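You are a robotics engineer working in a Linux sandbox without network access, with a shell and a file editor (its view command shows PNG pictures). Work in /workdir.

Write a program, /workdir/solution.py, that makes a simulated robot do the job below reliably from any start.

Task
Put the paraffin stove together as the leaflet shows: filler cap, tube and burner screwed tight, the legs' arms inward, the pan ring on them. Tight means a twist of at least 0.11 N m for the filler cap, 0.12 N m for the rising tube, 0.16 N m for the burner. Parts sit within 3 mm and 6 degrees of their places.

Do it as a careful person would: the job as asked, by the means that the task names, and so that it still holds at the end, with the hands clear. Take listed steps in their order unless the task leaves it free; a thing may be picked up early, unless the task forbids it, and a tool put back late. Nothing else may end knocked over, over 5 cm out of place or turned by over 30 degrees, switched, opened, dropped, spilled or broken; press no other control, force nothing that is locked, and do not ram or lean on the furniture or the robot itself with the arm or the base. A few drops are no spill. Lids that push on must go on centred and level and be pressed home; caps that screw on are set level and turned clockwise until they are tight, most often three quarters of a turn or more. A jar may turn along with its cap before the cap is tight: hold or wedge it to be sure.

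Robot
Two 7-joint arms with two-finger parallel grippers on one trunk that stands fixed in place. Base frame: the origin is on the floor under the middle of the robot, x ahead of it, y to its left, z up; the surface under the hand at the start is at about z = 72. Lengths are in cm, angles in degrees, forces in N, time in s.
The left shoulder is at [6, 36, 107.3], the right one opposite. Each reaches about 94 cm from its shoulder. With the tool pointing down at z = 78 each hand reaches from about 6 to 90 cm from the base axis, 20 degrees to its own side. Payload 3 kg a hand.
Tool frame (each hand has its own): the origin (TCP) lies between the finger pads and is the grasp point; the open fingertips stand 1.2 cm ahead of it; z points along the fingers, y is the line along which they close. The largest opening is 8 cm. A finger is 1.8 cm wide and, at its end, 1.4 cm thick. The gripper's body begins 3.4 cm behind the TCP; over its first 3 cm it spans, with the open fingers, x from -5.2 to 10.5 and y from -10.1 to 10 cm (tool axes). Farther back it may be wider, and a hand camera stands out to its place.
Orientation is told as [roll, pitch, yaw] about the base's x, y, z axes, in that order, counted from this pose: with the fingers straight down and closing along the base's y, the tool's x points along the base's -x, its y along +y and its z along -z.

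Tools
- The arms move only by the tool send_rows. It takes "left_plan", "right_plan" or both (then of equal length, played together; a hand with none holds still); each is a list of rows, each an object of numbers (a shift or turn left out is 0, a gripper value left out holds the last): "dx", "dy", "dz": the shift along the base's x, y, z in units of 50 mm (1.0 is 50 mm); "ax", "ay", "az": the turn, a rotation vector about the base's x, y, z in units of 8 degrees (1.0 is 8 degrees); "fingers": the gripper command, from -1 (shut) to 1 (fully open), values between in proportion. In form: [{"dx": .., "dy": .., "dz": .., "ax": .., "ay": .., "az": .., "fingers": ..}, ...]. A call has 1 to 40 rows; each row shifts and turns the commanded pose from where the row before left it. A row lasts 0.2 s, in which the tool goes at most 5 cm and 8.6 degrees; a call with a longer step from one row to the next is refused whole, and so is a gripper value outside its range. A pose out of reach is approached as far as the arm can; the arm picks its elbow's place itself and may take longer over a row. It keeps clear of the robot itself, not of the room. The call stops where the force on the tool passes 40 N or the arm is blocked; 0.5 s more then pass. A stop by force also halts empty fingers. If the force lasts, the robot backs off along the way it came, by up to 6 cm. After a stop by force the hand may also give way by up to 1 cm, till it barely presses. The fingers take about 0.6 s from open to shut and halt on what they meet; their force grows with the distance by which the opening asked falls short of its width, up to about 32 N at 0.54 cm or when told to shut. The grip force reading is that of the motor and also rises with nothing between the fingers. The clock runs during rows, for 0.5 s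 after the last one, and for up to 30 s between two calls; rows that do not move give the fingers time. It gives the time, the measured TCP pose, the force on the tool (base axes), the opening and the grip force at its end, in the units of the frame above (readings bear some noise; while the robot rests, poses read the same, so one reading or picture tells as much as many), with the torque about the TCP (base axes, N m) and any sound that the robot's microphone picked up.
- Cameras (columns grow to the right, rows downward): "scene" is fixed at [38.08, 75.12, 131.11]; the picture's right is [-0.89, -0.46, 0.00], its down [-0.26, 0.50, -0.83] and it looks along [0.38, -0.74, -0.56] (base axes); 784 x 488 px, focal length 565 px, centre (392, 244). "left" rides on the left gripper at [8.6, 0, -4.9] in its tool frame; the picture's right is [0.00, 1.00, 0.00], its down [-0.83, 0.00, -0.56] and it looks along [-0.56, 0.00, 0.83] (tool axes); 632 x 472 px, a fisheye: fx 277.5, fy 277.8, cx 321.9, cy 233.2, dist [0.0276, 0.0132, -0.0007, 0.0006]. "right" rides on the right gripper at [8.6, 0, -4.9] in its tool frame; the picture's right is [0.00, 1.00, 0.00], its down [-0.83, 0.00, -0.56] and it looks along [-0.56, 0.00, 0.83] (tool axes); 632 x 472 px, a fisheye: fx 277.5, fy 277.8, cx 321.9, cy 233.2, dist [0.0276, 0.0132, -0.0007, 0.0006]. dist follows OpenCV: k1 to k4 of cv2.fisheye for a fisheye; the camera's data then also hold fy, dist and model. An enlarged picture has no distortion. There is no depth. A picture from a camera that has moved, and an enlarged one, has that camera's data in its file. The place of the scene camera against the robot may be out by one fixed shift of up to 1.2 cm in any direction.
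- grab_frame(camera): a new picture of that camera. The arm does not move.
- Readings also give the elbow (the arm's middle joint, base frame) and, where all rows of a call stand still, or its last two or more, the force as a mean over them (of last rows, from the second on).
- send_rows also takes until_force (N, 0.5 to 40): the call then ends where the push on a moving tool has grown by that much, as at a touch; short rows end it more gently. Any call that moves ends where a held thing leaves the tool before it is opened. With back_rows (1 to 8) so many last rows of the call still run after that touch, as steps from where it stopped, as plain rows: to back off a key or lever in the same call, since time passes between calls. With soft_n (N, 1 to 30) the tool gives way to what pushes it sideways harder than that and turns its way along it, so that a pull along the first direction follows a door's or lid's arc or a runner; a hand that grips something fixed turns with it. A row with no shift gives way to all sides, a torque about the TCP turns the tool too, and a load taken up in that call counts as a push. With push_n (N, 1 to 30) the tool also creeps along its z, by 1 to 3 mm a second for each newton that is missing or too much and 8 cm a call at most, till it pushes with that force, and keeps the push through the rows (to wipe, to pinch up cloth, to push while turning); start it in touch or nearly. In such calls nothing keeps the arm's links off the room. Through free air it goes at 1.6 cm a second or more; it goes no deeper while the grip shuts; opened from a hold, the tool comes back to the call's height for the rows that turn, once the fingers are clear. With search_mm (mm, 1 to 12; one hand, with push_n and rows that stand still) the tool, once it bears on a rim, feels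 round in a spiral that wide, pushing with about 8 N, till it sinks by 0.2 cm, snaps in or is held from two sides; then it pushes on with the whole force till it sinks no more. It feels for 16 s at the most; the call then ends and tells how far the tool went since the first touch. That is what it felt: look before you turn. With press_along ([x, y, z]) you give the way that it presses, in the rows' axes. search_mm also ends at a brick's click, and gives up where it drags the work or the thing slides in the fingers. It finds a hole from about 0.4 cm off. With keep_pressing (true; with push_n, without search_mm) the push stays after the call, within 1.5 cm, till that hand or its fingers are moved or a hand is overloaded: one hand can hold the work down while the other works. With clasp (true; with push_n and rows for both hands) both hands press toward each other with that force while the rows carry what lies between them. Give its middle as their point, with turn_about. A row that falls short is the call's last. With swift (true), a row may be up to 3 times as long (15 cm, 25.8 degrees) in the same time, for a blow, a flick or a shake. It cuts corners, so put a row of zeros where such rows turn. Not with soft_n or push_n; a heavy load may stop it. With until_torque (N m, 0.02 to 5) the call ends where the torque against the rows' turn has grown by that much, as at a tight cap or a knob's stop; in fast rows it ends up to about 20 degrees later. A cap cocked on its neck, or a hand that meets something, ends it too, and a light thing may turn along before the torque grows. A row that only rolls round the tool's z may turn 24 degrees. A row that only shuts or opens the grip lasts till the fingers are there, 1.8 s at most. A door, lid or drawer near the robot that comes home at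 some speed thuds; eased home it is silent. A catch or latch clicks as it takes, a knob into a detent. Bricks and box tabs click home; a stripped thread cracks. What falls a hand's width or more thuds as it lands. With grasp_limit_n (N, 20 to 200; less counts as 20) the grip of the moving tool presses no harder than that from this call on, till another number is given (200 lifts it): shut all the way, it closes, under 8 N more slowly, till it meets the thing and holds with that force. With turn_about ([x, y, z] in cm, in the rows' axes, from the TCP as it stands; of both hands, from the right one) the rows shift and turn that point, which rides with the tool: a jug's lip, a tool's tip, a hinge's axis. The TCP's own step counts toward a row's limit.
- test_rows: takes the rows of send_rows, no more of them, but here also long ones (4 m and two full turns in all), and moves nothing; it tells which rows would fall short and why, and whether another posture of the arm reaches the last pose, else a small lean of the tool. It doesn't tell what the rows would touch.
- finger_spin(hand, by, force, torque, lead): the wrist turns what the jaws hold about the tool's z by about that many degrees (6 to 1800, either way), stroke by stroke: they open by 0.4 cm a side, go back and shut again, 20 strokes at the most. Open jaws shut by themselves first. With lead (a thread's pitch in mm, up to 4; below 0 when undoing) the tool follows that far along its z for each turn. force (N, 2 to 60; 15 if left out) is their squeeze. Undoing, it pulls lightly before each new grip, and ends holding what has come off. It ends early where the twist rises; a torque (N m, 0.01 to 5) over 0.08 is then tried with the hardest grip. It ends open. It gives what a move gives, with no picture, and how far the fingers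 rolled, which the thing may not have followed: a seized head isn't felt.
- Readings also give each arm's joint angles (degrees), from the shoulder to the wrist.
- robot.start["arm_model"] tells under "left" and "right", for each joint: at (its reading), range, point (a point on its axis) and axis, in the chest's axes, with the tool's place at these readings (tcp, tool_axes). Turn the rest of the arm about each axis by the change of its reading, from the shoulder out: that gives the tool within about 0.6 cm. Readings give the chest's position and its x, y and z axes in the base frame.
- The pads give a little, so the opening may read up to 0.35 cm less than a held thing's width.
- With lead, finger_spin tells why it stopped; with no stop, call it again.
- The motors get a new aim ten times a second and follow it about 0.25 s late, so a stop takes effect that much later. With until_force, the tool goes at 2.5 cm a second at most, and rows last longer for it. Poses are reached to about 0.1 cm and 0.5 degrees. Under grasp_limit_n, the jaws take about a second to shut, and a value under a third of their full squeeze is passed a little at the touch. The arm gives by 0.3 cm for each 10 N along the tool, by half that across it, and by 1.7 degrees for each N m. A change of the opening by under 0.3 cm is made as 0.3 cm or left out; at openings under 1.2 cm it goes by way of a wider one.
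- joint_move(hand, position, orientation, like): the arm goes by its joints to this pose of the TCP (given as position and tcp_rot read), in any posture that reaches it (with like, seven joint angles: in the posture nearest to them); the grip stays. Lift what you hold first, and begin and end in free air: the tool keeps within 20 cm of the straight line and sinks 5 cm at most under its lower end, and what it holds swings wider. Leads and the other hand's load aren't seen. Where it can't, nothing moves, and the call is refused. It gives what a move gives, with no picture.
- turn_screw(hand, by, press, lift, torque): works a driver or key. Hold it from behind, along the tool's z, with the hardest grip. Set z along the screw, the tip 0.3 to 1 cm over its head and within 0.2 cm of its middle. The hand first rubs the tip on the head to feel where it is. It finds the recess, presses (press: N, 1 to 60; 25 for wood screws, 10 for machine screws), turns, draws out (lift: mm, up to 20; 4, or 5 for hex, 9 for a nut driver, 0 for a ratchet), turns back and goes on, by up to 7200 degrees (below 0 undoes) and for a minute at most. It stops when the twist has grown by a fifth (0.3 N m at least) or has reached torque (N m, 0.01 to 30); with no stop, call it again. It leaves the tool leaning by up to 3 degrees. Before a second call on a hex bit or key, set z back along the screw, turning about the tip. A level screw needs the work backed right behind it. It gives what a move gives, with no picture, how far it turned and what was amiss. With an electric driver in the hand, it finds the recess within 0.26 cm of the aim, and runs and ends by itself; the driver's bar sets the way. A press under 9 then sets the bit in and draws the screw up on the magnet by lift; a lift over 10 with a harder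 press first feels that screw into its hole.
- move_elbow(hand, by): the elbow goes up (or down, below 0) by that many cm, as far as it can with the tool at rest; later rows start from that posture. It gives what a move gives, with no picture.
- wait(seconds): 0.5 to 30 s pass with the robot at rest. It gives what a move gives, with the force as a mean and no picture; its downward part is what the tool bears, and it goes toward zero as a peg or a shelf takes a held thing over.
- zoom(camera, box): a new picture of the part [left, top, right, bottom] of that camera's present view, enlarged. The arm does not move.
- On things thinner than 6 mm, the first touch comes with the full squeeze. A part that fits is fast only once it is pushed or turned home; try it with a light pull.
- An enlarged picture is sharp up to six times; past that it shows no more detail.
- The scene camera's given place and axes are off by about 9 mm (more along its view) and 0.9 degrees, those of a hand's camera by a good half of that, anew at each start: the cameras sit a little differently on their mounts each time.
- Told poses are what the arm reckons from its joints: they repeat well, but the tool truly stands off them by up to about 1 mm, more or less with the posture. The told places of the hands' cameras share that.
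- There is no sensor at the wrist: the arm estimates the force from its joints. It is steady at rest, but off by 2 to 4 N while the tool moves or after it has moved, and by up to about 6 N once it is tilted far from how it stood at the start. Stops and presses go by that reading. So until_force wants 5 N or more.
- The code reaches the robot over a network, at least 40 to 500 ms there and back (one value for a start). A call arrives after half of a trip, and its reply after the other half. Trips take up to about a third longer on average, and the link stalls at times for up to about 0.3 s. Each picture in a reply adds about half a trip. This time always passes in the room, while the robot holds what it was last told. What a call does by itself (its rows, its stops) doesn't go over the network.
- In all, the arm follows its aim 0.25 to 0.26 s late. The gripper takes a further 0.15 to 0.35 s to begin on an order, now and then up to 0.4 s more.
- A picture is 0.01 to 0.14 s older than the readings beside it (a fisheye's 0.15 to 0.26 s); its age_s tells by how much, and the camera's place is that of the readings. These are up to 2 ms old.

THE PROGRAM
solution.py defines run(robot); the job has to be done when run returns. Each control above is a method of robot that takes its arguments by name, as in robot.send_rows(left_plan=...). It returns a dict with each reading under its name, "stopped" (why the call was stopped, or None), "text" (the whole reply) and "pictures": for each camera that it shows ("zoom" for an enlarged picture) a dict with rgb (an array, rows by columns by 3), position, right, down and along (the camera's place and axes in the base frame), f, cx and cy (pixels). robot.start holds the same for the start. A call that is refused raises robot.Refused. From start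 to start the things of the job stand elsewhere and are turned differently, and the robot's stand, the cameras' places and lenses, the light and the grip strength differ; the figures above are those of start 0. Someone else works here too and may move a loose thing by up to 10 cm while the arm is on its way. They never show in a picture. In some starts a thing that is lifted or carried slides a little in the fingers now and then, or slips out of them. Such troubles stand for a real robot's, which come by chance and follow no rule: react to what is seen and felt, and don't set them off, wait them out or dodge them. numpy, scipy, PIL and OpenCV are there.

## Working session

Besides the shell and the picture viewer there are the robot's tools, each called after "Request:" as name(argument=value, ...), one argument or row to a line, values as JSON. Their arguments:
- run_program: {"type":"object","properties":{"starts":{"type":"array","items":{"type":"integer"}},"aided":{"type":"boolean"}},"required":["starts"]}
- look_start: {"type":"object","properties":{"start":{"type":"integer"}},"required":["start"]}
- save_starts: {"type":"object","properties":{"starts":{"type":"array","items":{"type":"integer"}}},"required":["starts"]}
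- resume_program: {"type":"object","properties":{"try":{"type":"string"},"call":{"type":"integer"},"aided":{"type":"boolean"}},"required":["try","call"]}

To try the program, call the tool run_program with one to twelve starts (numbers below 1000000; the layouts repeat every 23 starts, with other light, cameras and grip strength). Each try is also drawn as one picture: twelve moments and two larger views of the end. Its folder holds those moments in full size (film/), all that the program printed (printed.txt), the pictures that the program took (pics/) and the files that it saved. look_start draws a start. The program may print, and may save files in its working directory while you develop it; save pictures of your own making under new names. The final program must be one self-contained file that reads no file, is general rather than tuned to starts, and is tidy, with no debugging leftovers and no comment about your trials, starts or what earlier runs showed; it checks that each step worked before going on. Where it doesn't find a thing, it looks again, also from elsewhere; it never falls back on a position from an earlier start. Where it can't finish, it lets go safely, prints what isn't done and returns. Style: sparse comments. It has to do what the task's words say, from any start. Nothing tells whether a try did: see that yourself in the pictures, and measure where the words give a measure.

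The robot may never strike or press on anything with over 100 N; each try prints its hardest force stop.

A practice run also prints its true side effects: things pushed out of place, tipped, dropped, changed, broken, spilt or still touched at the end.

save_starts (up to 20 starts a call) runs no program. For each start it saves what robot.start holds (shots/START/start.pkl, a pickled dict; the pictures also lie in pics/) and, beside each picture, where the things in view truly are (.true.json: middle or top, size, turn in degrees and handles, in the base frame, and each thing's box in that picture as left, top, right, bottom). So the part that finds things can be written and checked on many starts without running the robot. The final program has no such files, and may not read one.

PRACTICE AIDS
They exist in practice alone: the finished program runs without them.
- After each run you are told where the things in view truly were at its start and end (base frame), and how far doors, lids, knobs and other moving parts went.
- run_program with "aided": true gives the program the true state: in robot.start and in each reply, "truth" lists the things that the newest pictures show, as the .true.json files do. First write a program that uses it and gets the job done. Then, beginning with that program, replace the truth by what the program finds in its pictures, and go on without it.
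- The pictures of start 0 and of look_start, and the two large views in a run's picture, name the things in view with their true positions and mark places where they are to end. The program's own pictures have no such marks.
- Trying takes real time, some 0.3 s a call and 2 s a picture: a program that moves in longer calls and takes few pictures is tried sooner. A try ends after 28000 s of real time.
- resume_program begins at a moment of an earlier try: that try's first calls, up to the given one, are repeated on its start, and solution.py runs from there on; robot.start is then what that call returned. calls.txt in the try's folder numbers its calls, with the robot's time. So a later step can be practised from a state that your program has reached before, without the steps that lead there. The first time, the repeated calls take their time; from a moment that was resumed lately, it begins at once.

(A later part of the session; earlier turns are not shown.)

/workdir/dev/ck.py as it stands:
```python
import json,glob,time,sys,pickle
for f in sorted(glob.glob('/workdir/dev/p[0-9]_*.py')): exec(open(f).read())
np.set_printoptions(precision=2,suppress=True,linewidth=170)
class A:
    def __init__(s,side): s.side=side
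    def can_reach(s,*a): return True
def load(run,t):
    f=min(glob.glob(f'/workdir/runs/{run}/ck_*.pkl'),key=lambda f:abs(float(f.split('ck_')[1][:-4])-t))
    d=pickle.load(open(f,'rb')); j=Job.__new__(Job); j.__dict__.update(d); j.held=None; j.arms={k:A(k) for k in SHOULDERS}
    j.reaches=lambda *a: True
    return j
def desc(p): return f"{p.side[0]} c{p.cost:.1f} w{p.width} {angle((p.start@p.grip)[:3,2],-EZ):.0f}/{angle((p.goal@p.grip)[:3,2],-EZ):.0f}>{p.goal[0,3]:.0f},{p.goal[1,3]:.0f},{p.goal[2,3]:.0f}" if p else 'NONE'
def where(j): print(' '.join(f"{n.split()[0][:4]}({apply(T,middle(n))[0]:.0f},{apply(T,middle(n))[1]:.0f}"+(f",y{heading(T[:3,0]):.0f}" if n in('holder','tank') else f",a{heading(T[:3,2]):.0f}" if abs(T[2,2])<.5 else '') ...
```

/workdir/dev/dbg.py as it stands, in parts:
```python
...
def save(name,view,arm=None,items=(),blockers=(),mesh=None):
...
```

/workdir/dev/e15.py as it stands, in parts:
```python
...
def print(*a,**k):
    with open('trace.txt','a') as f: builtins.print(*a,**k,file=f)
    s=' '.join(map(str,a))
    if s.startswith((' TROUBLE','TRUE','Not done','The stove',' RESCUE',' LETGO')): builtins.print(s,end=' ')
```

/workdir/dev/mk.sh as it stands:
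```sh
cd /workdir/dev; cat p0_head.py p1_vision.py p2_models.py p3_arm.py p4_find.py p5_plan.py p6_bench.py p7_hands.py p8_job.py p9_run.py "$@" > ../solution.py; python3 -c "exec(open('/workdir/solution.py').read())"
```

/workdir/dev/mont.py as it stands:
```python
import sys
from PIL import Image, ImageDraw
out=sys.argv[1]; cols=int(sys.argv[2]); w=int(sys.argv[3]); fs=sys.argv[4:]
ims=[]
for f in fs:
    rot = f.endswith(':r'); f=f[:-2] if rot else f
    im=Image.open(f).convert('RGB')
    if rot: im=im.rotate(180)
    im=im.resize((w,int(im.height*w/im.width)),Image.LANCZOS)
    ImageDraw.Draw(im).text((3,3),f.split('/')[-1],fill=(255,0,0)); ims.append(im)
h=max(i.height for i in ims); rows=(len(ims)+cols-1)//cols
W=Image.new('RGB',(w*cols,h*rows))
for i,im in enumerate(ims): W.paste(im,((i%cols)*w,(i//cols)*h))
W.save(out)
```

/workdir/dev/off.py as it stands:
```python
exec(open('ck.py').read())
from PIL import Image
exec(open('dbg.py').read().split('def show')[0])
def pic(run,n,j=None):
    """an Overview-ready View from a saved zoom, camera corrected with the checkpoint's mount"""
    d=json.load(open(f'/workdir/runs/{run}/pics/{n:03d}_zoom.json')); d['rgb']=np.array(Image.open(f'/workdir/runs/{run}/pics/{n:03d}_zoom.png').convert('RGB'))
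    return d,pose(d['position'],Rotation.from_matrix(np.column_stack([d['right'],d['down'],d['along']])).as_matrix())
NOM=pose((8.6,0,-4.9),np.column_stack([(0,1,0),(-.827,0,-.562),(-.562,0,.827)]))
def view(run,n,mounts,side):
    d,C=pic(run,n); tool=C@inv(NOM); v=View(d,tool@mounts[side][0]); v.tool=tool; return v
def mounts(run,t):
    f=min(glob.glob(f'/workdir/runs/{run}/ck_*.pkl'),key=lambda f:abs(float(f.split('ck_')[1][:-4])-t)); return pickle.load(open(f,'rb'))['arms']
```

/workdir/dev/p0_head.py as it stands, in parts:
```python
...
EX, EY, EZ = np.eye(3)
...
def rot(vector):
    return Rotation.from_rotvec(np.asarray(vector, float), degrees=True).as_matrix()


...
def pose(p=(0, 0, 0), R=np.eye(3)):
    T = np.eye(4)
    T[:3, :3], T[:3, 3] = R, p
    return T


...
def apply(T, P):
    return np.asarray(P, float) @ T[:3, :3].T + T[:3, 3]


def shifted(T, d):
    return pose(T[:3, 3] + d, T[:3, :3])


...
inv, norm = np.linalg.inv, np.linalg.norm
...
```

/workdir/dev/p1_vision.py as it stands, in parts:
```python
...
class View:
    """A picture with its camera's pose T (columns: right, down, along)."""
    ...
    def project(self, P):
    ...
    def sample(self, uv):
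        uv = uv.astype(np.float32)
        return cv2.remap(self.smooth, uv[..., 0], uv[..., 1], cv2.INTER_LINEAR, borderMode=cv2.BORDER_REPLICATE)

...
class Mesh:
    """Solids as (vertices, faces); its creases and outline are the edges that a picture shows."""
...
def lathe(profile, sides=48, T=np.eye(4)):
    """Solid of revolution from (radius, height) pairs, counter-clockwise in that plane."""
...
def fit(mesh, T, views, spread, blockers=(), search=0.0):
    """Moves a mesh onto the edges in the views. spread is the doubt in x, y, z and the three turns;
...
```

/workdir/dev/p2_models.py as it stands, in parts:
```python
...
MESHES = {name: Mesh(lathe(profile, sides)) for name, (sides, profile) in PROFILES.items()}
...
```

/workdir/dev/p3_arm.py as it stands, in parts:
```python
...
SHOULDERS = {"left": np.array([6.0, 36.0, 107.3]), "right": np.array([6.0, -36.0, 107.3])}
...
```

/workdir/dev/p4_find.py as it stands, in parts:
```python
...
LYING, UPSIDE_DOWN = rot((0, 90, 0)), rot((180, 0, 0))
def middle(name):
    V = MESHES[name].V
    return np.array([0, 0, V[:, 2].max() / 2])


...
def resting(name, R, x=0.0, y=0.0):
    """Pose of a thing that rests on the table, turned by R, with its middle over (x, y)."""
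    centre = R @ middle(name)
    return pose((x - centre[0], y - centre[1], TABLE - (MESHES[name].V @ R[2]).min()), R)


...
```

```bash
cd /workdir/runs; for s in 31 96 97 98 99 102 103; do echo "== $s"; cat 054_start$s/trace.txt | cut -c1-210; done
```

```text
== 31

[67] tank l c1 0/0>67,6,72 L83
[103] filler l c0 0/0>63,7,80 L88 F38 S77 H89 C93..... 9 a4r101 a10r101 -1
[279] rising l c1 0/0>79,48,73 L70 H63
[322] rising l c4 38/52>67,5,80 L86 S80 H83 C86...... 6 a2 -3 a10 a9 -2 TROUBLE[522] there is no way to fit spirit cup fr;
[548] tank l c0 0/0>69,9,72 L81
[591] spirit r c1 18/18>69,9,82 L90 S81 H96 C92
[643] burner l c1 18/18>69,9,83 L79 S74 H79 d0.5/1 C86...... 12 -1 a12 a14 1
[867] inner  l c3 0/0>69,9,86 L85 S82 H93 C88
[911] outer  l c2 0/0>69,9,86 L92 S79 H71 C89
[957] third  r c0 2/0>70,2,74 L82 w384/39 S71 S81 H88 C94
[1005] second r c2 2/0>63,12,74 L90 w381/38 S64 S78 H88 C84
[1061] first  r c3 12/10>74,-10,73 L87 w386/38 S85 S79 H88 C87 0.20,0.01,4 LOOSE
[1146] first  l c3 22/26>75,13,74 L86 w386/38 S71 S75 H81e(0,0,1)y3 d0.9/4 STOP[1185] the force on the tool chan left[ 0.   0.  -0.9] gap0.79 TROUBLE[1188] first leg didn't go home; S85 H85e(0,1,0)y3 C89
[1250] pan ri r c0 0/0>69,9,89 L91 H93 S81w H92 C89 0.32,0.02,0 LOOSE
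[1309] pan ri l c0 0/0>69,9,89 L86 H88 S77w H87 C87The stove is assembled.
TRUE leg(0,-1,0)t1 leg(0,2,0)t2 leg(-1,2,0)t1 pan(-1,1,0)t0
== 96

[74] tank l c0 0/0>68,7,72 L81
[116] filler l c0 0/0>64,7,80 L89 F30 S75 H91 C91..... 7 a2r-61 a8x5r-61 5 a9r-61 2
[342] rising l c1 1/0>73,26,73 L84 H62
[388] rising l c4 38/52>69,6,79 L87 S79 H85 C87...... 9 -1 a4 a8x4 a11x4 -1
[669] spirit l c2 18/18>70,6,82 L91 S77 H91 C91
[719] burner l c0 0/0>70,6,83 L85 S73 H86 C83...... 7 -1 a6 a12 -1
[982] inner  l c3 0/0>70,5,86 L84 S79 H95 C86
[1048] outer  l c2 0/0>70,5,86 L95 S76 H72 C90
[1111] third  r c0 2/0>74,-1,74 L83 w386/30 S78 S78 H85 C88 0.12,0.13,0
[1191] second r c2 12/10>63,5,74 L88 w384/30 S80 S75 H88 gap0.14 C87 TROUBLE[1229] there is no way to fit first leg fro;
[1277] tank l c1 0/0>68,9,72 L82
[1324] first  l c9 44/42>66,16,74 L88 w384/31 S82 S80 H86 C88
[1416] pan ri r c0 0/0>68,9,89 L86 H90 S78w H87 C87The stove is assembled.
TRUE leg(0,1,0)t2 leg(0,1,0)t2 leg(-1,-1,0)t1 pan(-1,0,0)t0
== 97

[66] tank l c1 0/0>75,15,72 L85 -rising
[102] filler l c0 0/0>75,11,80 L91 F34 STOP[106] the held thing left the to left[ 0.  -0.   0.1] TROUBLE[106] held thing left tool; commanded pose; !filler TROUBLE[106] filler cap slipped out of fingers;
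[131] filler l c0 0/0>75,11,80 L91 F34 S68 H91 C84..... 1 a13r-134 -1
[305] rising l c12 48/48>63,29,73 L72 H90
[358] rising l c3 38/52>76,15,80 L75 S79 H77 C78...... 9 0 a8 a8 a7 -1
[590] spirit l c2 18/18>77,15,82 L90 S78 H92 C92
[634] burner l c0 0/0>77,15,83 L85 SOUND ['heard: thud'] STOP[640] the held thing left the to left[  0.8 -20.7   0. ] TROUBLE[640] held thing left tool; commanded pose; !burner TROUBLE[640] burner slipped out o
[665] burner l c0 0/0>77,15,83 L84 S77 H83 C82...... 7 -1 a6 a11 -3
[891] inner  l c5 18/18>77,15,86 L87 S85 H92 C87
[937] outer  l c4 18/18>77,15,86 L88 S78 H77 C84
[976] third  l c0 2/0>77,7,74 L88 w385/34 S69 S76 H90 C89
[1028] second l c2 12/10>72,18,74 L87 w382/34 S83 S79 H92 C90
[1091] first  r c2 2/0>70,-5,73 L90 w385/34 S71 S73 H92 C94 LOOSE
[1158] first  l c1 10/10>84,18,74 L90 w385/34 S69 S85 H94 C97 TROUBLE[1190] there is no way to fit pan ring from;
[1230] tank r c6 42/42>68,9,72 L75
[1274] pan ri r c0 0/0>68,9,89 L89 H90 S80w H85 C85The stove is assembled.
TRUE leg(-1,-2,0)t2 leg(0,1,0)t2 leg(-1,1,0)t2 pan(1,0,0)t0
== 98

[78] tank l c0 0/0>69,2,72 L80
[124] filler r c2 18/18>71,-2,80 L88 F26 S75 H92 C88..... 7 a3r127 a11r127 1
[325] rising l c3 39/52>71,2,79 L77 S61 H69 C73...... 5 -2 a2 a2 a2 a4 a4 a6 -4 a5 a2 a7 -1
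[639] spirit l c0 0/0>72,2,82 L82 S75 H81 C82
[687] burner l c0 0/0>72,2,83 L83 S74 H77 C75...... 11 1 a12 a10 -1
[948] inner  l c3 0/0>72,2,86 L78 S76 H88 C87
[994] outer  l c2 10/10>72,2,86 L84 S71 H71 C78
[1055] third  r c0 2/0>74,-5,74 L86 w385/27 S75 S76 H86 C88
[1128] second r c1 2/0>66,4,74 L88 w384/27 S76 S77 H86 C87
[1206] first  r c0 2/0>63,-19,73 L89 w386/27 S69 S72 H84 C94 0.17,0.01,4 LOOSE
[1286] first  l c1 4/0>77,7,74 L87 w385/27 S69 S79 H81 gap0.11 C85
[1369] pan ri r c0 0/0>72,2,89 L88 H90 S80w H87 C86The stove is assembled.
TRUE leg(-1,0,0)t0 leg(0,-2,0)t1 leg(1,0,0)t0 pan(0,2,0)t0
== 99

[55] tank l c0 0/0>63,6,72 L79
[89] filler l c0 0/0>61,2,80 L90 F44 S76 H92 gap0.30 TROUBLE[105] filler cap didn't go home; S76 H94 C95..... 9 a8r165 a16r165 -1
[255] rising l c4 39/52>65,5,80 L76 S86 H74 C76...... 8 4 a10 a5 -2 -spirit TROUBLE[447] fingers missed spirit cup;
[471] spirit l c0 0/0>65,5,82 L86 S82 H84 C85
[511] burner l c0 0/0>65,5,83 L85 S72 H82 C80..... 9 7 -5 a10 a14 -2
[710] inner  l c2 0/0>65,5,86 L84 S75 H93 C92
[749] outer  l c2 10/10>65,5,86 L87 S72 H69e(-1,-2,-1) C81
[789] third  r c1 2/0>61,-1,74 L71 w385/45 S67 S78 H90 C91
[825] second r c1 2/0>72,5,74 L81 w382/45 S83 S76 H87 C80
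[870] first  r c3 12/10>62,12,74 L86 w385/45 S74 S79 H89 C86
[922] pan ri r c0 0/0>65,5,89 L85 H88 S77w H86 C85 0.35,-0.02,0 LOOSE
[967] pan ri r c0 0/0>65,5,89 L84 H88 S77w H88 C84The stove is assembled.
TRUE leg(0,1,0)t1 leg(-2,-1,0)t2 leg(-1,-2,0)t2 pan(-1,0,0)t0
== 102

[60] tank l c0 0/0>63,1,72 L82
[89] filler l c0 0/0>59,2,80 L93 F31 S71 H91 C84..... a2/120r-121 5 a8r-5 a15r-5 2 TROUBLE[221] there is no way to fit rising tube f;
[255] tank r c0 0/0>63,4,72 L72
[288] rising r c10 39/52>63,4,80 L72 S71 H84 d0.3/2 C85...... -1 1 a7 a4 a6 -1
[498] spirit l c6 36/36>63,4,82 L94 S84 H85 C93
[538] burner l c0 0/0>63,4,83 L90 S74 H87 C89....... -3 a7 a11 -3
[728] inner  l c2 0/0>64,4,86 L87 S81 H91 C91
[766] outer  l c4 18/18>64,4,86 L94 S82 H87 C91
[804] third  r c0 2/0>66,-3,74 L66 w385/32 S72 S80 H83 C87
[848] second r c1 2/0>69,9,74 L64 w383/32 S77 S73 H81 C77
[902] first  r c1 2/0>57,6,74 L75 w385/31 S82 S72 H86 C73
[954] pan ri r c0 0/0>64,4,89 L82 H86 S75w H84 C79The stove is assembled.
TRUE leg(1,0,0)t0 leg(1,-2,0)t1 leg(-1,1,0)t2 pan(1,0,0)t0
== 103

[63] burner l c0 0/0>73,35,72 L84 H82
[97] tank l c1 0/0>65,11,72 L76
[133] filler l c3 31/31>61,11,80 L90 F31 S90 H92 C81...... a2r-34 a9r-40 a20r-40 1
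[294] rising l c1 1/0>78,51,73 L76 H66 d0.1/5 TROUBLE[307] there is no way to fit rising tube f;
[333] tank l c1 0/0>63,13,72 L83
[368] rising l c4 38/52>63,13,80 L85 S80 H82 C84...... 9 4 a6 a2 a2 a5 a6 4 a7 -1
[590] spirit l c0 0/0>63,12,82 L82 S72 H85 C88
[628] burner l c0 0/0>63,12,83 L82 S70 H81 C82...... 9 4 a6 a11 -0
[820] inner  l c3 0/0>64,12,86 L81 S76 H92 C87
[858] outer  l c2 0/0>64,12,86 L93 S81 H71 C88
[896] third  r c0 2/0>64,5,74 L81 w385/31 S78 S82 H87 gap0.10 C91
[947] second l c1 2/0>57,15,74 L83 w383/31 S73 S75 H84 C69
[1012] first  l c1 2/0>70,16,74 L84 w385/30 S87 S82 H87 gap0.13 C96
[1094] pan ri r c0 0/0>64,12,89 L90 H91 S79w H89 C86The stove is assembled.
TRUE leg(-2,2,0)t2 leg(-1,0,0)t0 leg(-1,-2,0)t2 pan(0,1,0)t0
```

```bash
cd /workdir/dev; sh mk.sh; wc -l ../solution.py; rm -f ../runs/0[0-4]*/s0*.pkl; df -h /workdir | tail -1
```

```text
1922 ../solution.py
/dev/vda        252G  9.3G   72G  12% /
```

Request:
run_program(
  starts=[12,13,14,15,16,17],
  aided=false,
)

```text
start 12: the program ran to its end; ended at 1101 s after 709 calls; force stops 0; side effects: none; picture: runs/055_start12/film.png
truly, at the start (base frame, cm): stove tank middle [73.6, -6.6, 76.0], turned -158.0 degrees; stove leg middle [70.9, -23.2, 80.8], turned -75.0 degrees; stove leg middle [76.3, -21.8, 80.8], turned -75.0 degrees; stove leg middle [81.6, -20.4, 80.8], turned -75.0 degrees; pan ring middle [83.9, -43.3, 72.4], turned -98.0 degrees; spirit cup middle [77.6, 6.8, 72.6], turned 169.0 degrees; inner burner cap middle [57.7, 17.8, 72.6], turned -94.0 degrees; outer burner cap middle [77.7, 21.1, 72.9], turned 163.0 degrees; filler cap middle [59.5, 27.3, 72.7], turned 68.0 degrees; rising tube middle [83.8, 16.6, 73.1], turned 61.0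 degrees; burner middle [78.2, 29.2, 74.0], turned -16.0 degrees; leg holder middle [76.9, -23.1, 73.8], turned -75.0 degrees
truly, at the end (base frame, cm): stove tank middle [64.2, -4.0, 76.0], turned 125.0 degrees; stove leg middle [70.4, -6.2, 82.0], turned -25.0 degrees; stove leg middle [60.7, -7.1, 82.0], turned -145.0 degrees; stove leg middle [64.7, 1.4, 82.0], turned 95.0 degrees; pan ring middle [65.1, -4.0, 89.6], turned -67.0 degrees; spirit cup middle [65.2, -4.0, 83.0], turned 130.0 degrees; inner burner cap middle [65.2, -4.1, 86.6], turned -109.0 degrees; outer burner cap middle [65.1, -4.0, 86.8], turned 138.0 degrees; filler cap middle [68.8, -1.6, 79.9], turned -39.0 degrees; rising tube middle [65.2, -4.0, 81.4], turned -154.0 degrees; burner middle [65.2, -4.0, 84.7], turned -84.0 degrees
The stove is assembled.

start 13: the program ran to its end; ended at 1054 s after 743 calls; force stops 0; side effects: none; picture: runs/055_start13/film.png
truly, at the start (base frame, cm): stove tank middle [81.1, 17.9, 76.0], turned -14.0 degrees; stove leg middle [72.5, -7.3, 80.8], turned -116.0 degrees; stove leg middle [77.4, -9.6, 80.8], turned -116.0 degrees; stove leg middle [82.4, -12.0, 80.8], turned -116.0 degrees; pan ring middle [86.5, -34.8, 72.4], turned -111.0 degrees; spirit cup middle [63.0, 7.6, 72.6], turned -56.0 degrees; inner burner cap middle [81.3, 32.6, 72.6], turned -154.0 degrees; outer burner cap middle [75.7, 34.8, 72.9], turned -148.0 degrees; filler cap middle [72.8, -22.0, 72.7], turned -56.0 degrees; rising tube middle [57.6, 16.2, 73.1], turned -158.0 degrees; burner middle [82.9, 40.9, 74.0], turned 81.0 degrees; leg holder middle [77.0, -11.1, 73.8], turned -116.0 degrees
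truly, at the end (base frame, cm): stove tank middle [63.4, 2.7, 76.0], turned -141.0 degrees; stove leg middle [66.7, -0.6, 82.0], turned -51.0 degrees; stove leg middle [57.9, 2.9, 82.0], turned -171.0 degrees; stove leg middle [65.5, 9.0, 82.0], turned 69.0 degrees; pan ring middle [63.2, 3.8, 89.6], turned -125.0 degrees; spirit cup middle [63.3, 3.8, 83.0], turned -63.0 degrees; inner burner cap middle [63.3, 3.8, 86.6], turned -168.0 degrees; outer burner cap middle [63.3, 3.8, 86.8], turned -178.0 degrees; filler cap middle [60.6, 7.1, 79.9], turned -138.0 degrees; rising tube middle [63.3, 3.8, 81.4], turned -4.0 degrees; burner middle [63.3, 3.8, 84.7], turned 78.0 degrees
Trouble: there is no way to fit the rising tube from here
The stove is assembled.

start 14: the program ran to its end; ended at 1286 s after 756 calls; force stops 0; side effects: none; picture: runs/055_start14/film.png
truly, at the start (base frame, cm): stove tank middle [79.9, 11.9, 76.0], turned -12.0 degrees; stove leg middle [68.1, -10.6, 80.8], turned -80.0 degrees; stove leg middle [73.5, -9.6, 80.8], turned -80.0 degrees; stove leg middle [78.9, -8.6, 80.8], turned -80.0 degrees; pan ring middle [83.3, -25.4, 72.4], turned 16.0 degrees; spirit cup middle [64.9, 18.4, 72.6], turned -122.0 degrees; inner burner cap middle [82.3, 26.0, 72.6], turned 142.0 degrees; outer burner cap middle [72.9, 34.7, 72.9], turned 55.0 degrees; filler cap middle [72.5, 29.0, 72.7], turned -105.0 degrees; rising tube middle [69.0, -0.9, 73.1], turned 0.0 degrees; burner middle [89.9, 26.3, 74.0], turned -45.0 degrees; leg holder middle [74.0, -11.0, 73.8], turned -80.0 degrees
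truly, at the end (base frame, cm): stove tank middle [76.8, 7.5, 76.0], turned -111.0 degrees; stove leg middle [71.8, 4.9, 82.0], turned -142.0 degrees; stove leg middle [75.2, 13.7, 82.0], turned 99.0 degrees; stove leg middle [81.4, 6.6, 82.0], turned -21.0 degrees; pan ring middle [76.3, 8.3, 89.6], turned 47.0 degrees; spirit cup middle [76.3, 8.4, 83.0], turned -147.0 degrees; inner burner cap middle [76.2, 8.4, 86.6], turned 113.0 degrees; outer burner cap middle [76.2, 8.5, 86.8], turned 40.0 degrees; filler cap middle [72.2, 10.0, 79.9], turned 146.0 degrees; rising tube middle [76.2, 8.4, 81.4], turned 79.0 degrees; burner middle [76.2, 8.4, 84.7], turned -102.0 degrees
The stove is assembled.

start 15: the program ran to its end; ended at 1348 s after 838 calls; force stops 0; side effects: none; picture: runs/055_start15/film.png
truly, at the start (base frame, cm): stove tank middle [74.6, -0.1, 76.0], turned 95.0 degrees; stove leg middle [68.6, -14.3, 80.8], turned -81.0 degrees; stove leg middle [74.0, -13.4, 80.8], turned -81.0 degrees; stove leg middle [79.5, -12.5, 80.8], turned -81.0 degrees; pan ring middle [85.4, -27.6, 72.4], turned 5.0 degrees; spirit cup middle [67.7, 34.6, 72.6], turned 141.0 degrees; inner burner cap middle [80.7, 11.5, 72.6], turned -128.0 degrees; outer burner cap middle [73.2, 19.9, 72.9], turned 55.0 degrees; filler cap middle [60.7, 21.8, 72.7], turned -97.0 degrees; rising tube middle [62.3, 7.0, 73.1], turned -157.0 degrees; burner middle [62.9, -4.2, 74.0], turned 176.0 degrees; leg holder middle [74.5, -14.8, 73.8], turned -81.0 degrees
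truly, at the end (base frame, cm): stove tank middle [63.7, 3.8, 76.0], turned 66.0 degrees; stove leg middle [64.8, -2.6, 82.0], turned -84.0 degrees; stove leg middle [68.8, 6.0, 82.0], turned 36.0 degrees; stove leg middle [59.2, 5.1, 82.0], turned 156.0 degrees; pan ring middle [64.1, 3.0, 89.6], turned -39.0 degrees; spirit cup middle [64.2, 2.9, 83.0], turned 94.0 degrees; inner burner cap middle [64.2, 2.8, 86.6], turned -143.0 degrees; outer burner cap middle [64.1, 2.8, 86.8], turned 26.0 degrees; filler cap middle [68.2, 1.1, 79.9], turned 158.0 degrees; rising tube middle [64.2, 2.9, 81.4], turned 162.0 degrees; burner middle [64.2, 2.9, 84.7], turned 103.0 degrees
Trouble: there is no way to fit the rising tube from here
The stove is assembled.

start 16: the program ran to its end; ended at 1081 s after 767 calls; force stops 0; side effects: none; picture: runs/055_start16/film.png
truly, at the start (base frame, cm): stove tank middle [77.1, -0.6, 76.0], turned 36.0 degrees; stove leg middle [67.7, -15.5, 80.8], turned -90.0 degrees; stove leg middle [73.2, -15.5, 80.8], turned -90.0 degrees; stove leg middle [78.7, -15.5, 80.8], turned -90.0 degrees; pan ring middle [70.7, -34.2, 72.4], turned 161.0 degrees; spirit cup middle [81.5, 25.8, 72.6], turned -169.0 degrees; inner burner cap middle [69.0, 21.4, 72.6], turned -41.0 degrees; outer burner cap middle [63.8, 14.3, 72.9], turned -97.0 degrees; filler cap middle [58.1, 14.4, 72.7], turned -90.0 degrees; rising tube middle [77.4, 43.1, 73.1], turned -146.0 degrees; burner middle [86.8, 36.1, 74.0], turned -60.0 degrees; leg holder middle [73.5, -17.0, 73.8], turned -90.0 degrees
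truly, at the end (base frame, cm): stove tank middle [67.4, 0.7, 76.0], turned -47.0 degrees; stove leg middle [67.8, -4.8, 82.0], turned -77.0 degrees; stove leg middle [70.2, 4.4, 82.0], turned 43.0 degrees; stove leg middle [61.0, 2.0, 82.0], turned 163.0 degrees; pan ring middle [66.4, 0.5, 89.6], turned -154.0 degrees; spirit cup middle [66.4, 0.6, 83.0], turned 135.0 degrees; inner burner cap middle [66.4, 0.6, 86.6], turned -56.0 degrees; outer burner cap middle [66.4, 0.6, 86.8], turned -95.0 degrees; filler cap middle [63.2, -2.4, 79.9], turned -173.0 degrees; rising tube middle [66.4, 0.6, 81.4], turned 107.0 degrees; burner middle [66.4, 0.6, 84.7], turned -144.0 degrees
Refused: row 1 steps farther than a row can; nothing moved
The stove is assembled.

start 17: the program ran to its end; ended at 1213 s after 893 calls; force stops 0; side effects: none; picture: runs/055_start17/film.png
truly, at the start (base frame, cm): stove tank middle [70.3, -2.1, 76.0], turned 2.0 degrees; stove leg middle [78.7, -14.8, 80.8], turned -94.0 degrees; stove leg middle [84.2, -15.3, 80.8], turned -94.0 degrees; stove leg middle [89.6, -15.7, 80.8], turned -94.0 degrees; pan ring middle [69.0, -34.4, 72.4], turned -113.0 degrees; spirit cup middle [87.0, 41.5, 72.6], turned 72.0 degrees; inner burner cap middle [76.4, 21.6, 72.6], turned 120.0 degrees; outer burner cap middle [81.7, 14.9, 72.9], turned -125.0 degrees; filler cap middle [82.0, 22.8, 72.7], turned -171.0 degrees; rising tube middle [72.5, 14.4, 73.1], turned 135.0 degrees; burner middle [63.2, 15.1, 74.0], turned 41.0 degrees; leg holder middle [84.3, -16.8, 73.8], turned -95.0 degrees
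truly, at the end (base frame, cm): stove tank middle [69.9, 0.0, 76.0], turned -61.0 degrees; stove leg middle [78.7, -14.8, 80.8], turned -94.0 degrees; stove leg middle [84.2, -15.3, 80.8], turned -94.0 degrees; stove leg middle [89.6, -15.7, 80.8], turned -94.0 degrees; pan ring middle [69.0, -34.4, 72.4], turned -113.0 degrees; spirit cup middle [68.8, 0.1, 83.0], turned 13.0 degrees; inner burner cap middle [68.9, 0.1, 86.6], turned 105.0 degrees; outer burner cap middle [58.9, -15.2, 72.9], turned 48.0 degrees; filler cap middle [65.1, -1.9, 79.9], turned 91.0 degrees; rising tube middle [68.9, 0.2, 81.4], turned 75.0 degrees; burner middle [68.9, 0.2, 84.7], turned 16.0 degrees
Trouble: the fingers missed the filler cap
Trouble: stopped in row 5 (left hand): the held thing left the tool; the commanded pose is now the measured one
Trouble: the rising tube slipped out of the fingers
Trouble: stopped in row 5 (left hand): the held thing left the tool; the commanded pose is now the measured one
Trouble: the spirit cup slipped out of the fingers
Trouble: stopped in row 1 (left hand): the held thing left the tool; the commanded pose is now the measured one
Trouble: the outer cap slipped out of the fingers
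Trouble: stopped in row 4 (left hand): the held thing left the tool; the commanded pose is now the measured one
Trouble: the outer cap slipped out of the fingers
Trouble: the outer cap didn't go home
Trouble: the outer cap didn't go home
Trouble: the outer cap didn't go home
Trouble: the outer cap didn't go home
Trouble: the outer cap didn't go home
Trouble: the outer cap didn't go home
Trouble: the outer cap didn't go home
Trouble: the outer cap didn't go home
Trouble: the outer cap didn't go home
Trouble: the outer cap didn't go home
Trouble: the outer cap didn't go home
Trouble: the outer cap didn't go home
Not done: outer cap, first leg, second leg, third leg, pan ring
```

```bash
cd /workdir/runs/055_start17; ls pics | grep png | sort -n | tail -62 | tr '\n' ' '; echo; grep -n -i "refus" ../055_start16/calls.txt
```

```text
657_right.png 659_right.png 661_right.png 663_right.png 665_right.png 668_right.png 670_right.png 672_right.png 674_right.png 678_zoom.png 679_zoom.png 683_right.png 685_right.png 688_zoom.png 689_zoom.png 696_zoom.png 700_zoom.png 711_zoom.png 712_zoom.png 720_zoom.png 724_zoom.png 727_zoom.png 741_zoom.png 742_zoom.png 743_zoom.png 746_zoom.png 749_zoom.png 761_zoom.png 762_zoom.png 763_zoom.png 766_zoom.png 770_zoom.png 781_zoom.png 782_zoom.png 790_zoom.png 791_zoom.png 800_zoom.png 801_zoom.png 812_zoom.png 813_zoom.png 824_zoom.png 825_zoom.png 837_zoom.png 838_zoom.png 849_zoom.png 850_zoom.png 861_zoom.png 867_zoom.png 874_zoom.png 877_zoom.png 888_zoom.png 889_zoom.png 899_zoom.png 900_zoom.png 911_zoom.png 912_zoom.png 922_zoom.png 923_zoom.png 934_zoom.png 935_zoom.png 946_zoom.png 952_zoom.png 
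```

```bash
cd /workdir/runs/055_start17/pics; python3 ../../../dev/mont.py /tmp/m.png 6 260 711_zoom.png 712_zoom.png 720_zoom.png 727_zoom.png 741_zoom.png 742_zoom.png 743_zoom.png 749_zoom.png 761_zoom.png 762_zoom.png 763_zoom.png 770_zoom.png 781_zoom.png 782_zoom.png 791_zoom.png 867_zoom.png 877_zoom.png 889_zoom.png
```

```text
(no output)
```

View /tmp/m.png

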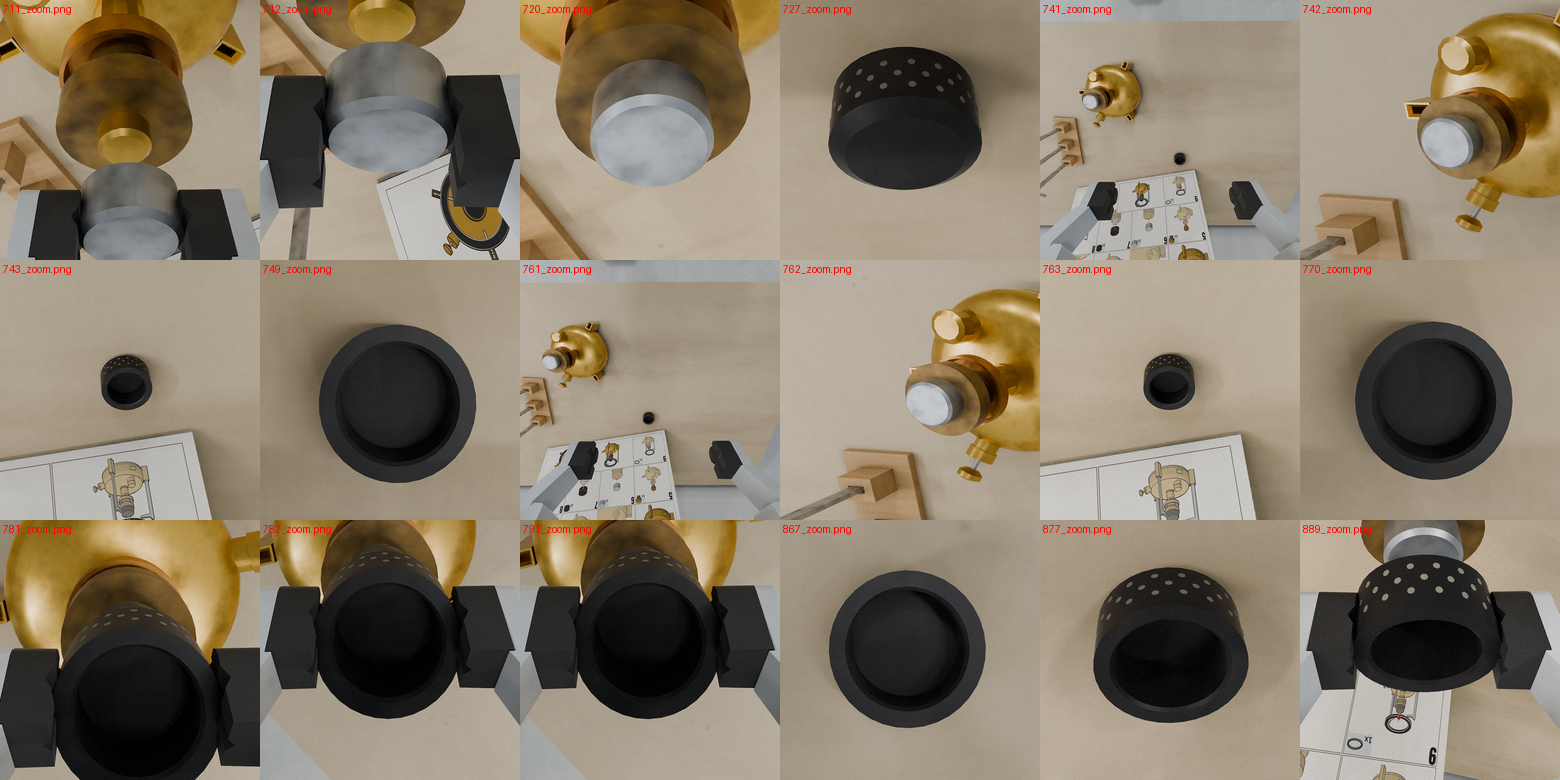

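```bash
cd /workdir/dev; cat > t20.py <<'EOF'
exec(open('off.py').read())
def ratios(view,T,name='outer cap'):
    top=apply(T,middle(name))+EZ*middle(name)[2]
    ring=lambda rs: top+np.concatenate([r*rot(np.outer(np.arange(0,360,10),EZ))[...,0] for r in rs])
    g=lambda P: view.sample(view.project(P)[None]).mean(-1).ravel()
    d,a=g(ring((0.8,1.0,1.15))),g(ring((1.55,1.6)))
    return np.percentile(d,20)/np.median(a),np.median(a)
out=[]
for run in sorted(glob.glob('/workdir/runs/04[2-9]_*')+glob.glob('/workdir/runs/05[04]_*')):
    run=run.split('/')[-1]; cks=sorted(glob.glob(f'/workdir/runs/{run}/ck_*.pkl'),key=lambda f:float(f.split('ck_')[1][:-4]))
    if len(cks)<3 or float(cks[0].split('ck_')[1][:-4])>20: continue
    d=pickle.load(open(cks[1],'rb')); T=d['loose'].get('outer cap')
    if T is None: continue
    row=[]
    for f in sorted(glob.glob(f'/workdir/runs/{run}/pics/*_zoom.json')):
        m=json.load(open(f)); C=pose(m['position'],np.column_stack([m['right'],m['down'],m['along']])); q=apply(inv(C),apply(T,middle('outer cap')))
        uv=m['f']*q[:2]/q[2]+(m['cx'],m['cy'])
        if q[2]>0 and norm(uv-316)<130 and m['f']/norm(q)>25:
            n=int(f.split('/')[-1].split('_')[0]); best=max((fit(MESHES['outer cap'],T,[v],(.5,.5,.02,0,0,0),(),1.0)+(v,) for v in (view(run,n,d['arms'],s) for s in SHOULDERS)),key=second)
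            if best[1]>.7:
                r,a=ratios(best[2],best[0]); row.append(f"{r:.2f}/{a:.0f}@{norm(q):.0f}")
    print(run,' '.join(row))
run='055_start17'
for n in (727,743,749,763,770,867,877):
    d,C=pic(run,n); v=View(d,C); ray=C[:3,:3]@np.r_[(316-v.centre)/v.f,1]; p=v.eye+ray*(72.9-v.eye[2])/ray[2]
    r=[fit(MESHES['outer cap'],resting('outer cap',R,*p[:2]),[v],(.5,.5,.3,0,0,0),(),1.0) for R in (np.eye(3),UPSIDE_DOWN)]
    print(n,[f"s{s:.2f} r{ratios(v,T)[0]:.2f}/{ratios(v,T)[1]:.0f}" for T,s in r])
EOF
timeout 550 python3 t20.py
```

```text
042_start10 0.94/33@47
042_start11 1.41/30@42 0.66/35@13
042_start26 1.39/48@42 0.79/47@14
042_start27 1.10/22@42 0.72/26@13
042_start28 1.36/29@44 1.07/34@14
042_start29 1.16/34@45 0.63/38@14
042_start9 1.00/47@13
046_start47 1.27/33@41 0.52/72@13
046_start49 1.49/32@42 0.67/35@14
046_start52 1.12/43@45 0.70/46@14
046_start55 0.76/46@14
046_start56 0.95/38@47
046_start57 1.32/36@42 0.70/47@13
049_start69 1.10/29@43 1.06/29@43 1.10/28@43 1.08/28@43
049_start70 1.41/24@41
049_start71 1.36/36@41
049_start73 1.03/41@42
050_start74 1.29/44@44 1.85/50@14
050_start76 1.11/34@44 0.68/38@14
050_start77 0.97/30@40 0.63/32@13
050_start79 1.00/26@47 0.58/40@14
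054_start100 1.03/39@40 0.72/46@14
054_start101 0.66/47@14
054_start102 0.95/48@47 0.60/74@14
054_start103 1.38/29@42 0.68/37@14
054_start31 1.01/42@40 0.68/41@13
054_start93 1.59/28@41 1.29/24@14
054_start94 1.59/35@41 1.45/37@42 1.42/37@43 1.21/38@38
054_start95 1.62/34@42 0.80/41@14
054_start96 1.02/46@42 0.70/51@14
054_start97 1.33/29@44 0.89/39@14
054_start98 1.22/23@45 0.67/30@13
054_start99 1.18/22@44 0.77/30@14
727 ['s0.88 r0.59/51', 's0.59 r0.75/39']
743 ['s0.93 r0.15/41', 's0.86 r0.11/42']
749 ['s0.93 r0.21/48', 's0.52 r0.28/48']
763 ['s0.94 r0.13/46', 's0.86 r0.11/46']
770 ['s0.96 r0.25/49', 's0.53 r0.30/50']
867 ['s0.99 r0.23/49', 's0.51 r0.28/49']
877 ['s0.88 r0.22/37', 's0.65 r0.21/36']
```

```bash
cd /workdir/dev; cat > t21.py <<'EOF'
exec(open('off.py').read())
run='055_start17'; fs=[]
for n in (743,749,867,877,782,889):
    d,C=pic(run,n); v=View(d,C); ray=C[:3,:3]@np.r_[(316-v.centre)/v.f,1]
    z=72.9 if n not in (782,889) else 89.6; p=v.eye+ray*(z-v.eye[2])/ray[2]
    T,s=fit(MESHES['outer cap'],shifted(resting('outer cap',np.eye(3),*p[:2]),EZ*(z-72.9)),[v],(.5,.5,.3,0,0,0),(),1.0)
    c=apply(T,middle('outer cap')); U=pose(c,UPSIDE_DOWN)@pose(-middle('outer cap'))
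    U,s2=fit(MESHES['outer cap'],U,[v],(.3,.3,.3,0,0,0),(),0)
    print(n,s,s2,c,apply(U,middle('outer cap')))
    save(f'/tmp/u{n}',v,None,[('outer cap',U)]); fs.append(f'/tmp/u{n}.png')
    im=np.array(Image.open(f'/tmp/u{n}.png')).astype(float); Image.fromarray(np.uint8(255*(im/255)**.5)).save(f'/tmp/u{n}.png')
import os; os.system('python3 mont.py /tmp/m.png 3 450 '+' '.join(fs))
EOF
python3 t21.py
```

```text
743 0.930566348943234 0.8556490815887258 [90.582 17.779 73.305] [90.486 17.761 73.195]
749 0.9332609412598566 0.5262979183298138 [89.556 16.742 73.194] [89.556 16.742 72.946]
867 0.9856166935515296 0.506171448022028 [ 58.924 -15.574  73.117] [ 58.924 -15.574  72.869]
877 0.8773695067480304 0.6536529983851492 [ 58.777 -14.465  73.086] [ 58.777 -14.465  72.838]
782 0.7758749078116359 0.5014085650382741 [68.799 -0.583 89.66 ] [68.801 -0.582 89.413]
889 0.5903020688161232 0.3176297867583018 [68.561  0.507 89.529] [68.664  0.618 89.455]
```

View /tmp/m.png

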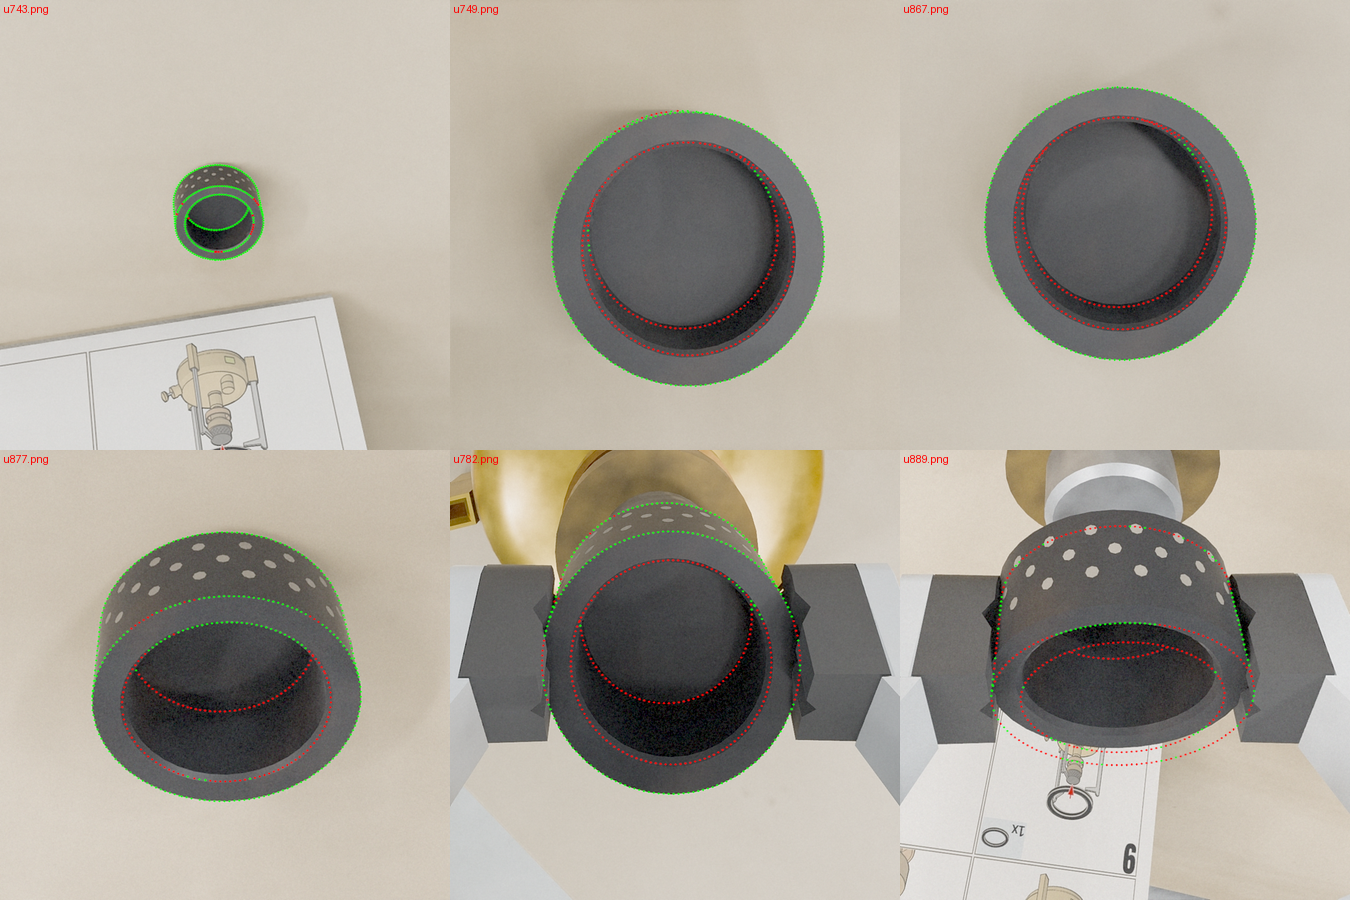

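```bash
cd /workdir/dev; cat > t22.py <<'EOF'
exec(open('off.py').read())
run='055_start17'; data=[]
for n in (749,770,867,877,782):
    d,C=pic(run,n); v=View(d,C); ray=C[:3,:3]@np.r_[(316-v.centre)/v.f,1]
    z=72.9 if n not in (782,889) else 89.6; p=v.eye+ray*(z-v.eye[2])/ray[2]
    T,s=fit(MESHES['outer cap'],shifted(resting('outer cap',np.eye(3),*p[:2]),EZ*(z-72.9)),[v],(.5,.5,.3,0,0,0),(),1.0)
    c=apply(T,middle('outer cap')); U=pose(c,UPSIDE_DOWN)@pose(-middle('outer cap'))
    U,s2=fit(MESHES['outer cap'],U,[v],(.3,.3,.3,0,0,0),(),0); data.append((v,U))
res=[]
for r in (1.3,1.32,1.34,1.36):
  for ch in (0,.06,.1,.13):
    for fl in (1.35,1.42,1.5,1.58):
        m=Mesh(lathe([(0,fl),(r,fl)]+([(r,ch),(r+ch,0)] if ch else [(r,0)])+[(1.8,0),(1.8,1.55),(1.4,1.8),(0,1.8)],48))
        s=[fit(m,U,[v],(.1,.1,.1,0,0,0))[1] for v,U in data]; res.append((np.mean(s),r,ch,fl,np.round(s,2)))
for x in sorted(res,key=first)[-8:]: print(x)
EOF
timeout 550 python3 t22.py; ls ../runs/052_start74/*.png | head -30
```

```text
(np.float64(0.6654958290784379), 1.34, 0.1, 1.58, array([0.68, 0.7 , 0.69, 0.67, 0.58]))
(np.float64(0.6711238111857308), 1.36, 0.06, 1.58, array([0.69, 0.71, 0.73, 0.67, 0.56]))
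(np.float64(0.6714608277561556), 1.34, 0, 1.35, array([0.71, 0.74, 0.79, 0.59, 0.52]))
(np.float64(0.6759745424771536), 1.36, 0.06, 1.5, array([0.69, 0.71, 0.73, 0.67, 0.58]))
(np.float64(0.6792859161168462), 1.34, 0.1, 1.5, array([0.7 , 0.72, 0.72, 0.67, 0.59]))
(np.float64(0.6801193455394202), 1.34, 0.1, 1.35, array([0.69, 0.71, 0.75, 0.67, 0.58]))
(np.float64(0.6914306330866096), 1.34, 0, 1.42, array([0.74, 0.77, 0.79, 0.6 , 0.56]))
(np.float64(0.6972954811683426), 1.34, 0.1, 1.42, array([0.72, 0.73, 0.76, 0.67, 0.6 ]))
../runs/052_start74/film.png
../runs/052_start74/s001_held.png
../runs/052_start74/s002_held.png
../runs/052_start74/s003_sight.png
../runs/052_start74/s004_held.png
../runs/052_start74/s005_put.png
../runs/052_start74/s006_sight.png
../runs/052_start74/s007_held.png
../runs/052_start74/s008_put.png
../runs/052_start74/zfinal.png
```

```bash
cd /workdir/dev; python3 - <<'EOF'
s=open('t22.py').read().split('res=[]')[0]
s+='''
for r in (1.32,1.34,1.36,1.44):
    m=Mesh(lathe([(0,.98),(r,0),(1.8,0),(1.8,1.55),(1.4,1.8),(0,1.8)],48))
    print(r,np.round([fit(m,U,[v],(.1,.1,.1,0,0,0))[1] for v,U in data],2))
'''
exec(s)
EOF
python3 mont.py /tmp/m.png 4 380 ../runs/052_start74/s001_held.png ../runs/052_start74/s002_held.png $(ls ../runs/052_start74/pics/*zoom.png | sed -n '9p;10p;11p;12p;13p;14p')
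```

```text
1.32 [0.74 0.76 0.75 0.68 0.63]
1.34 [0.78 0.81 0.82 0.65 0.59]
1.36 [0.65 0.67 0.65 0.67 0.59]
1.44 [0.83 0.84 0.86 0.74 0.68]
```

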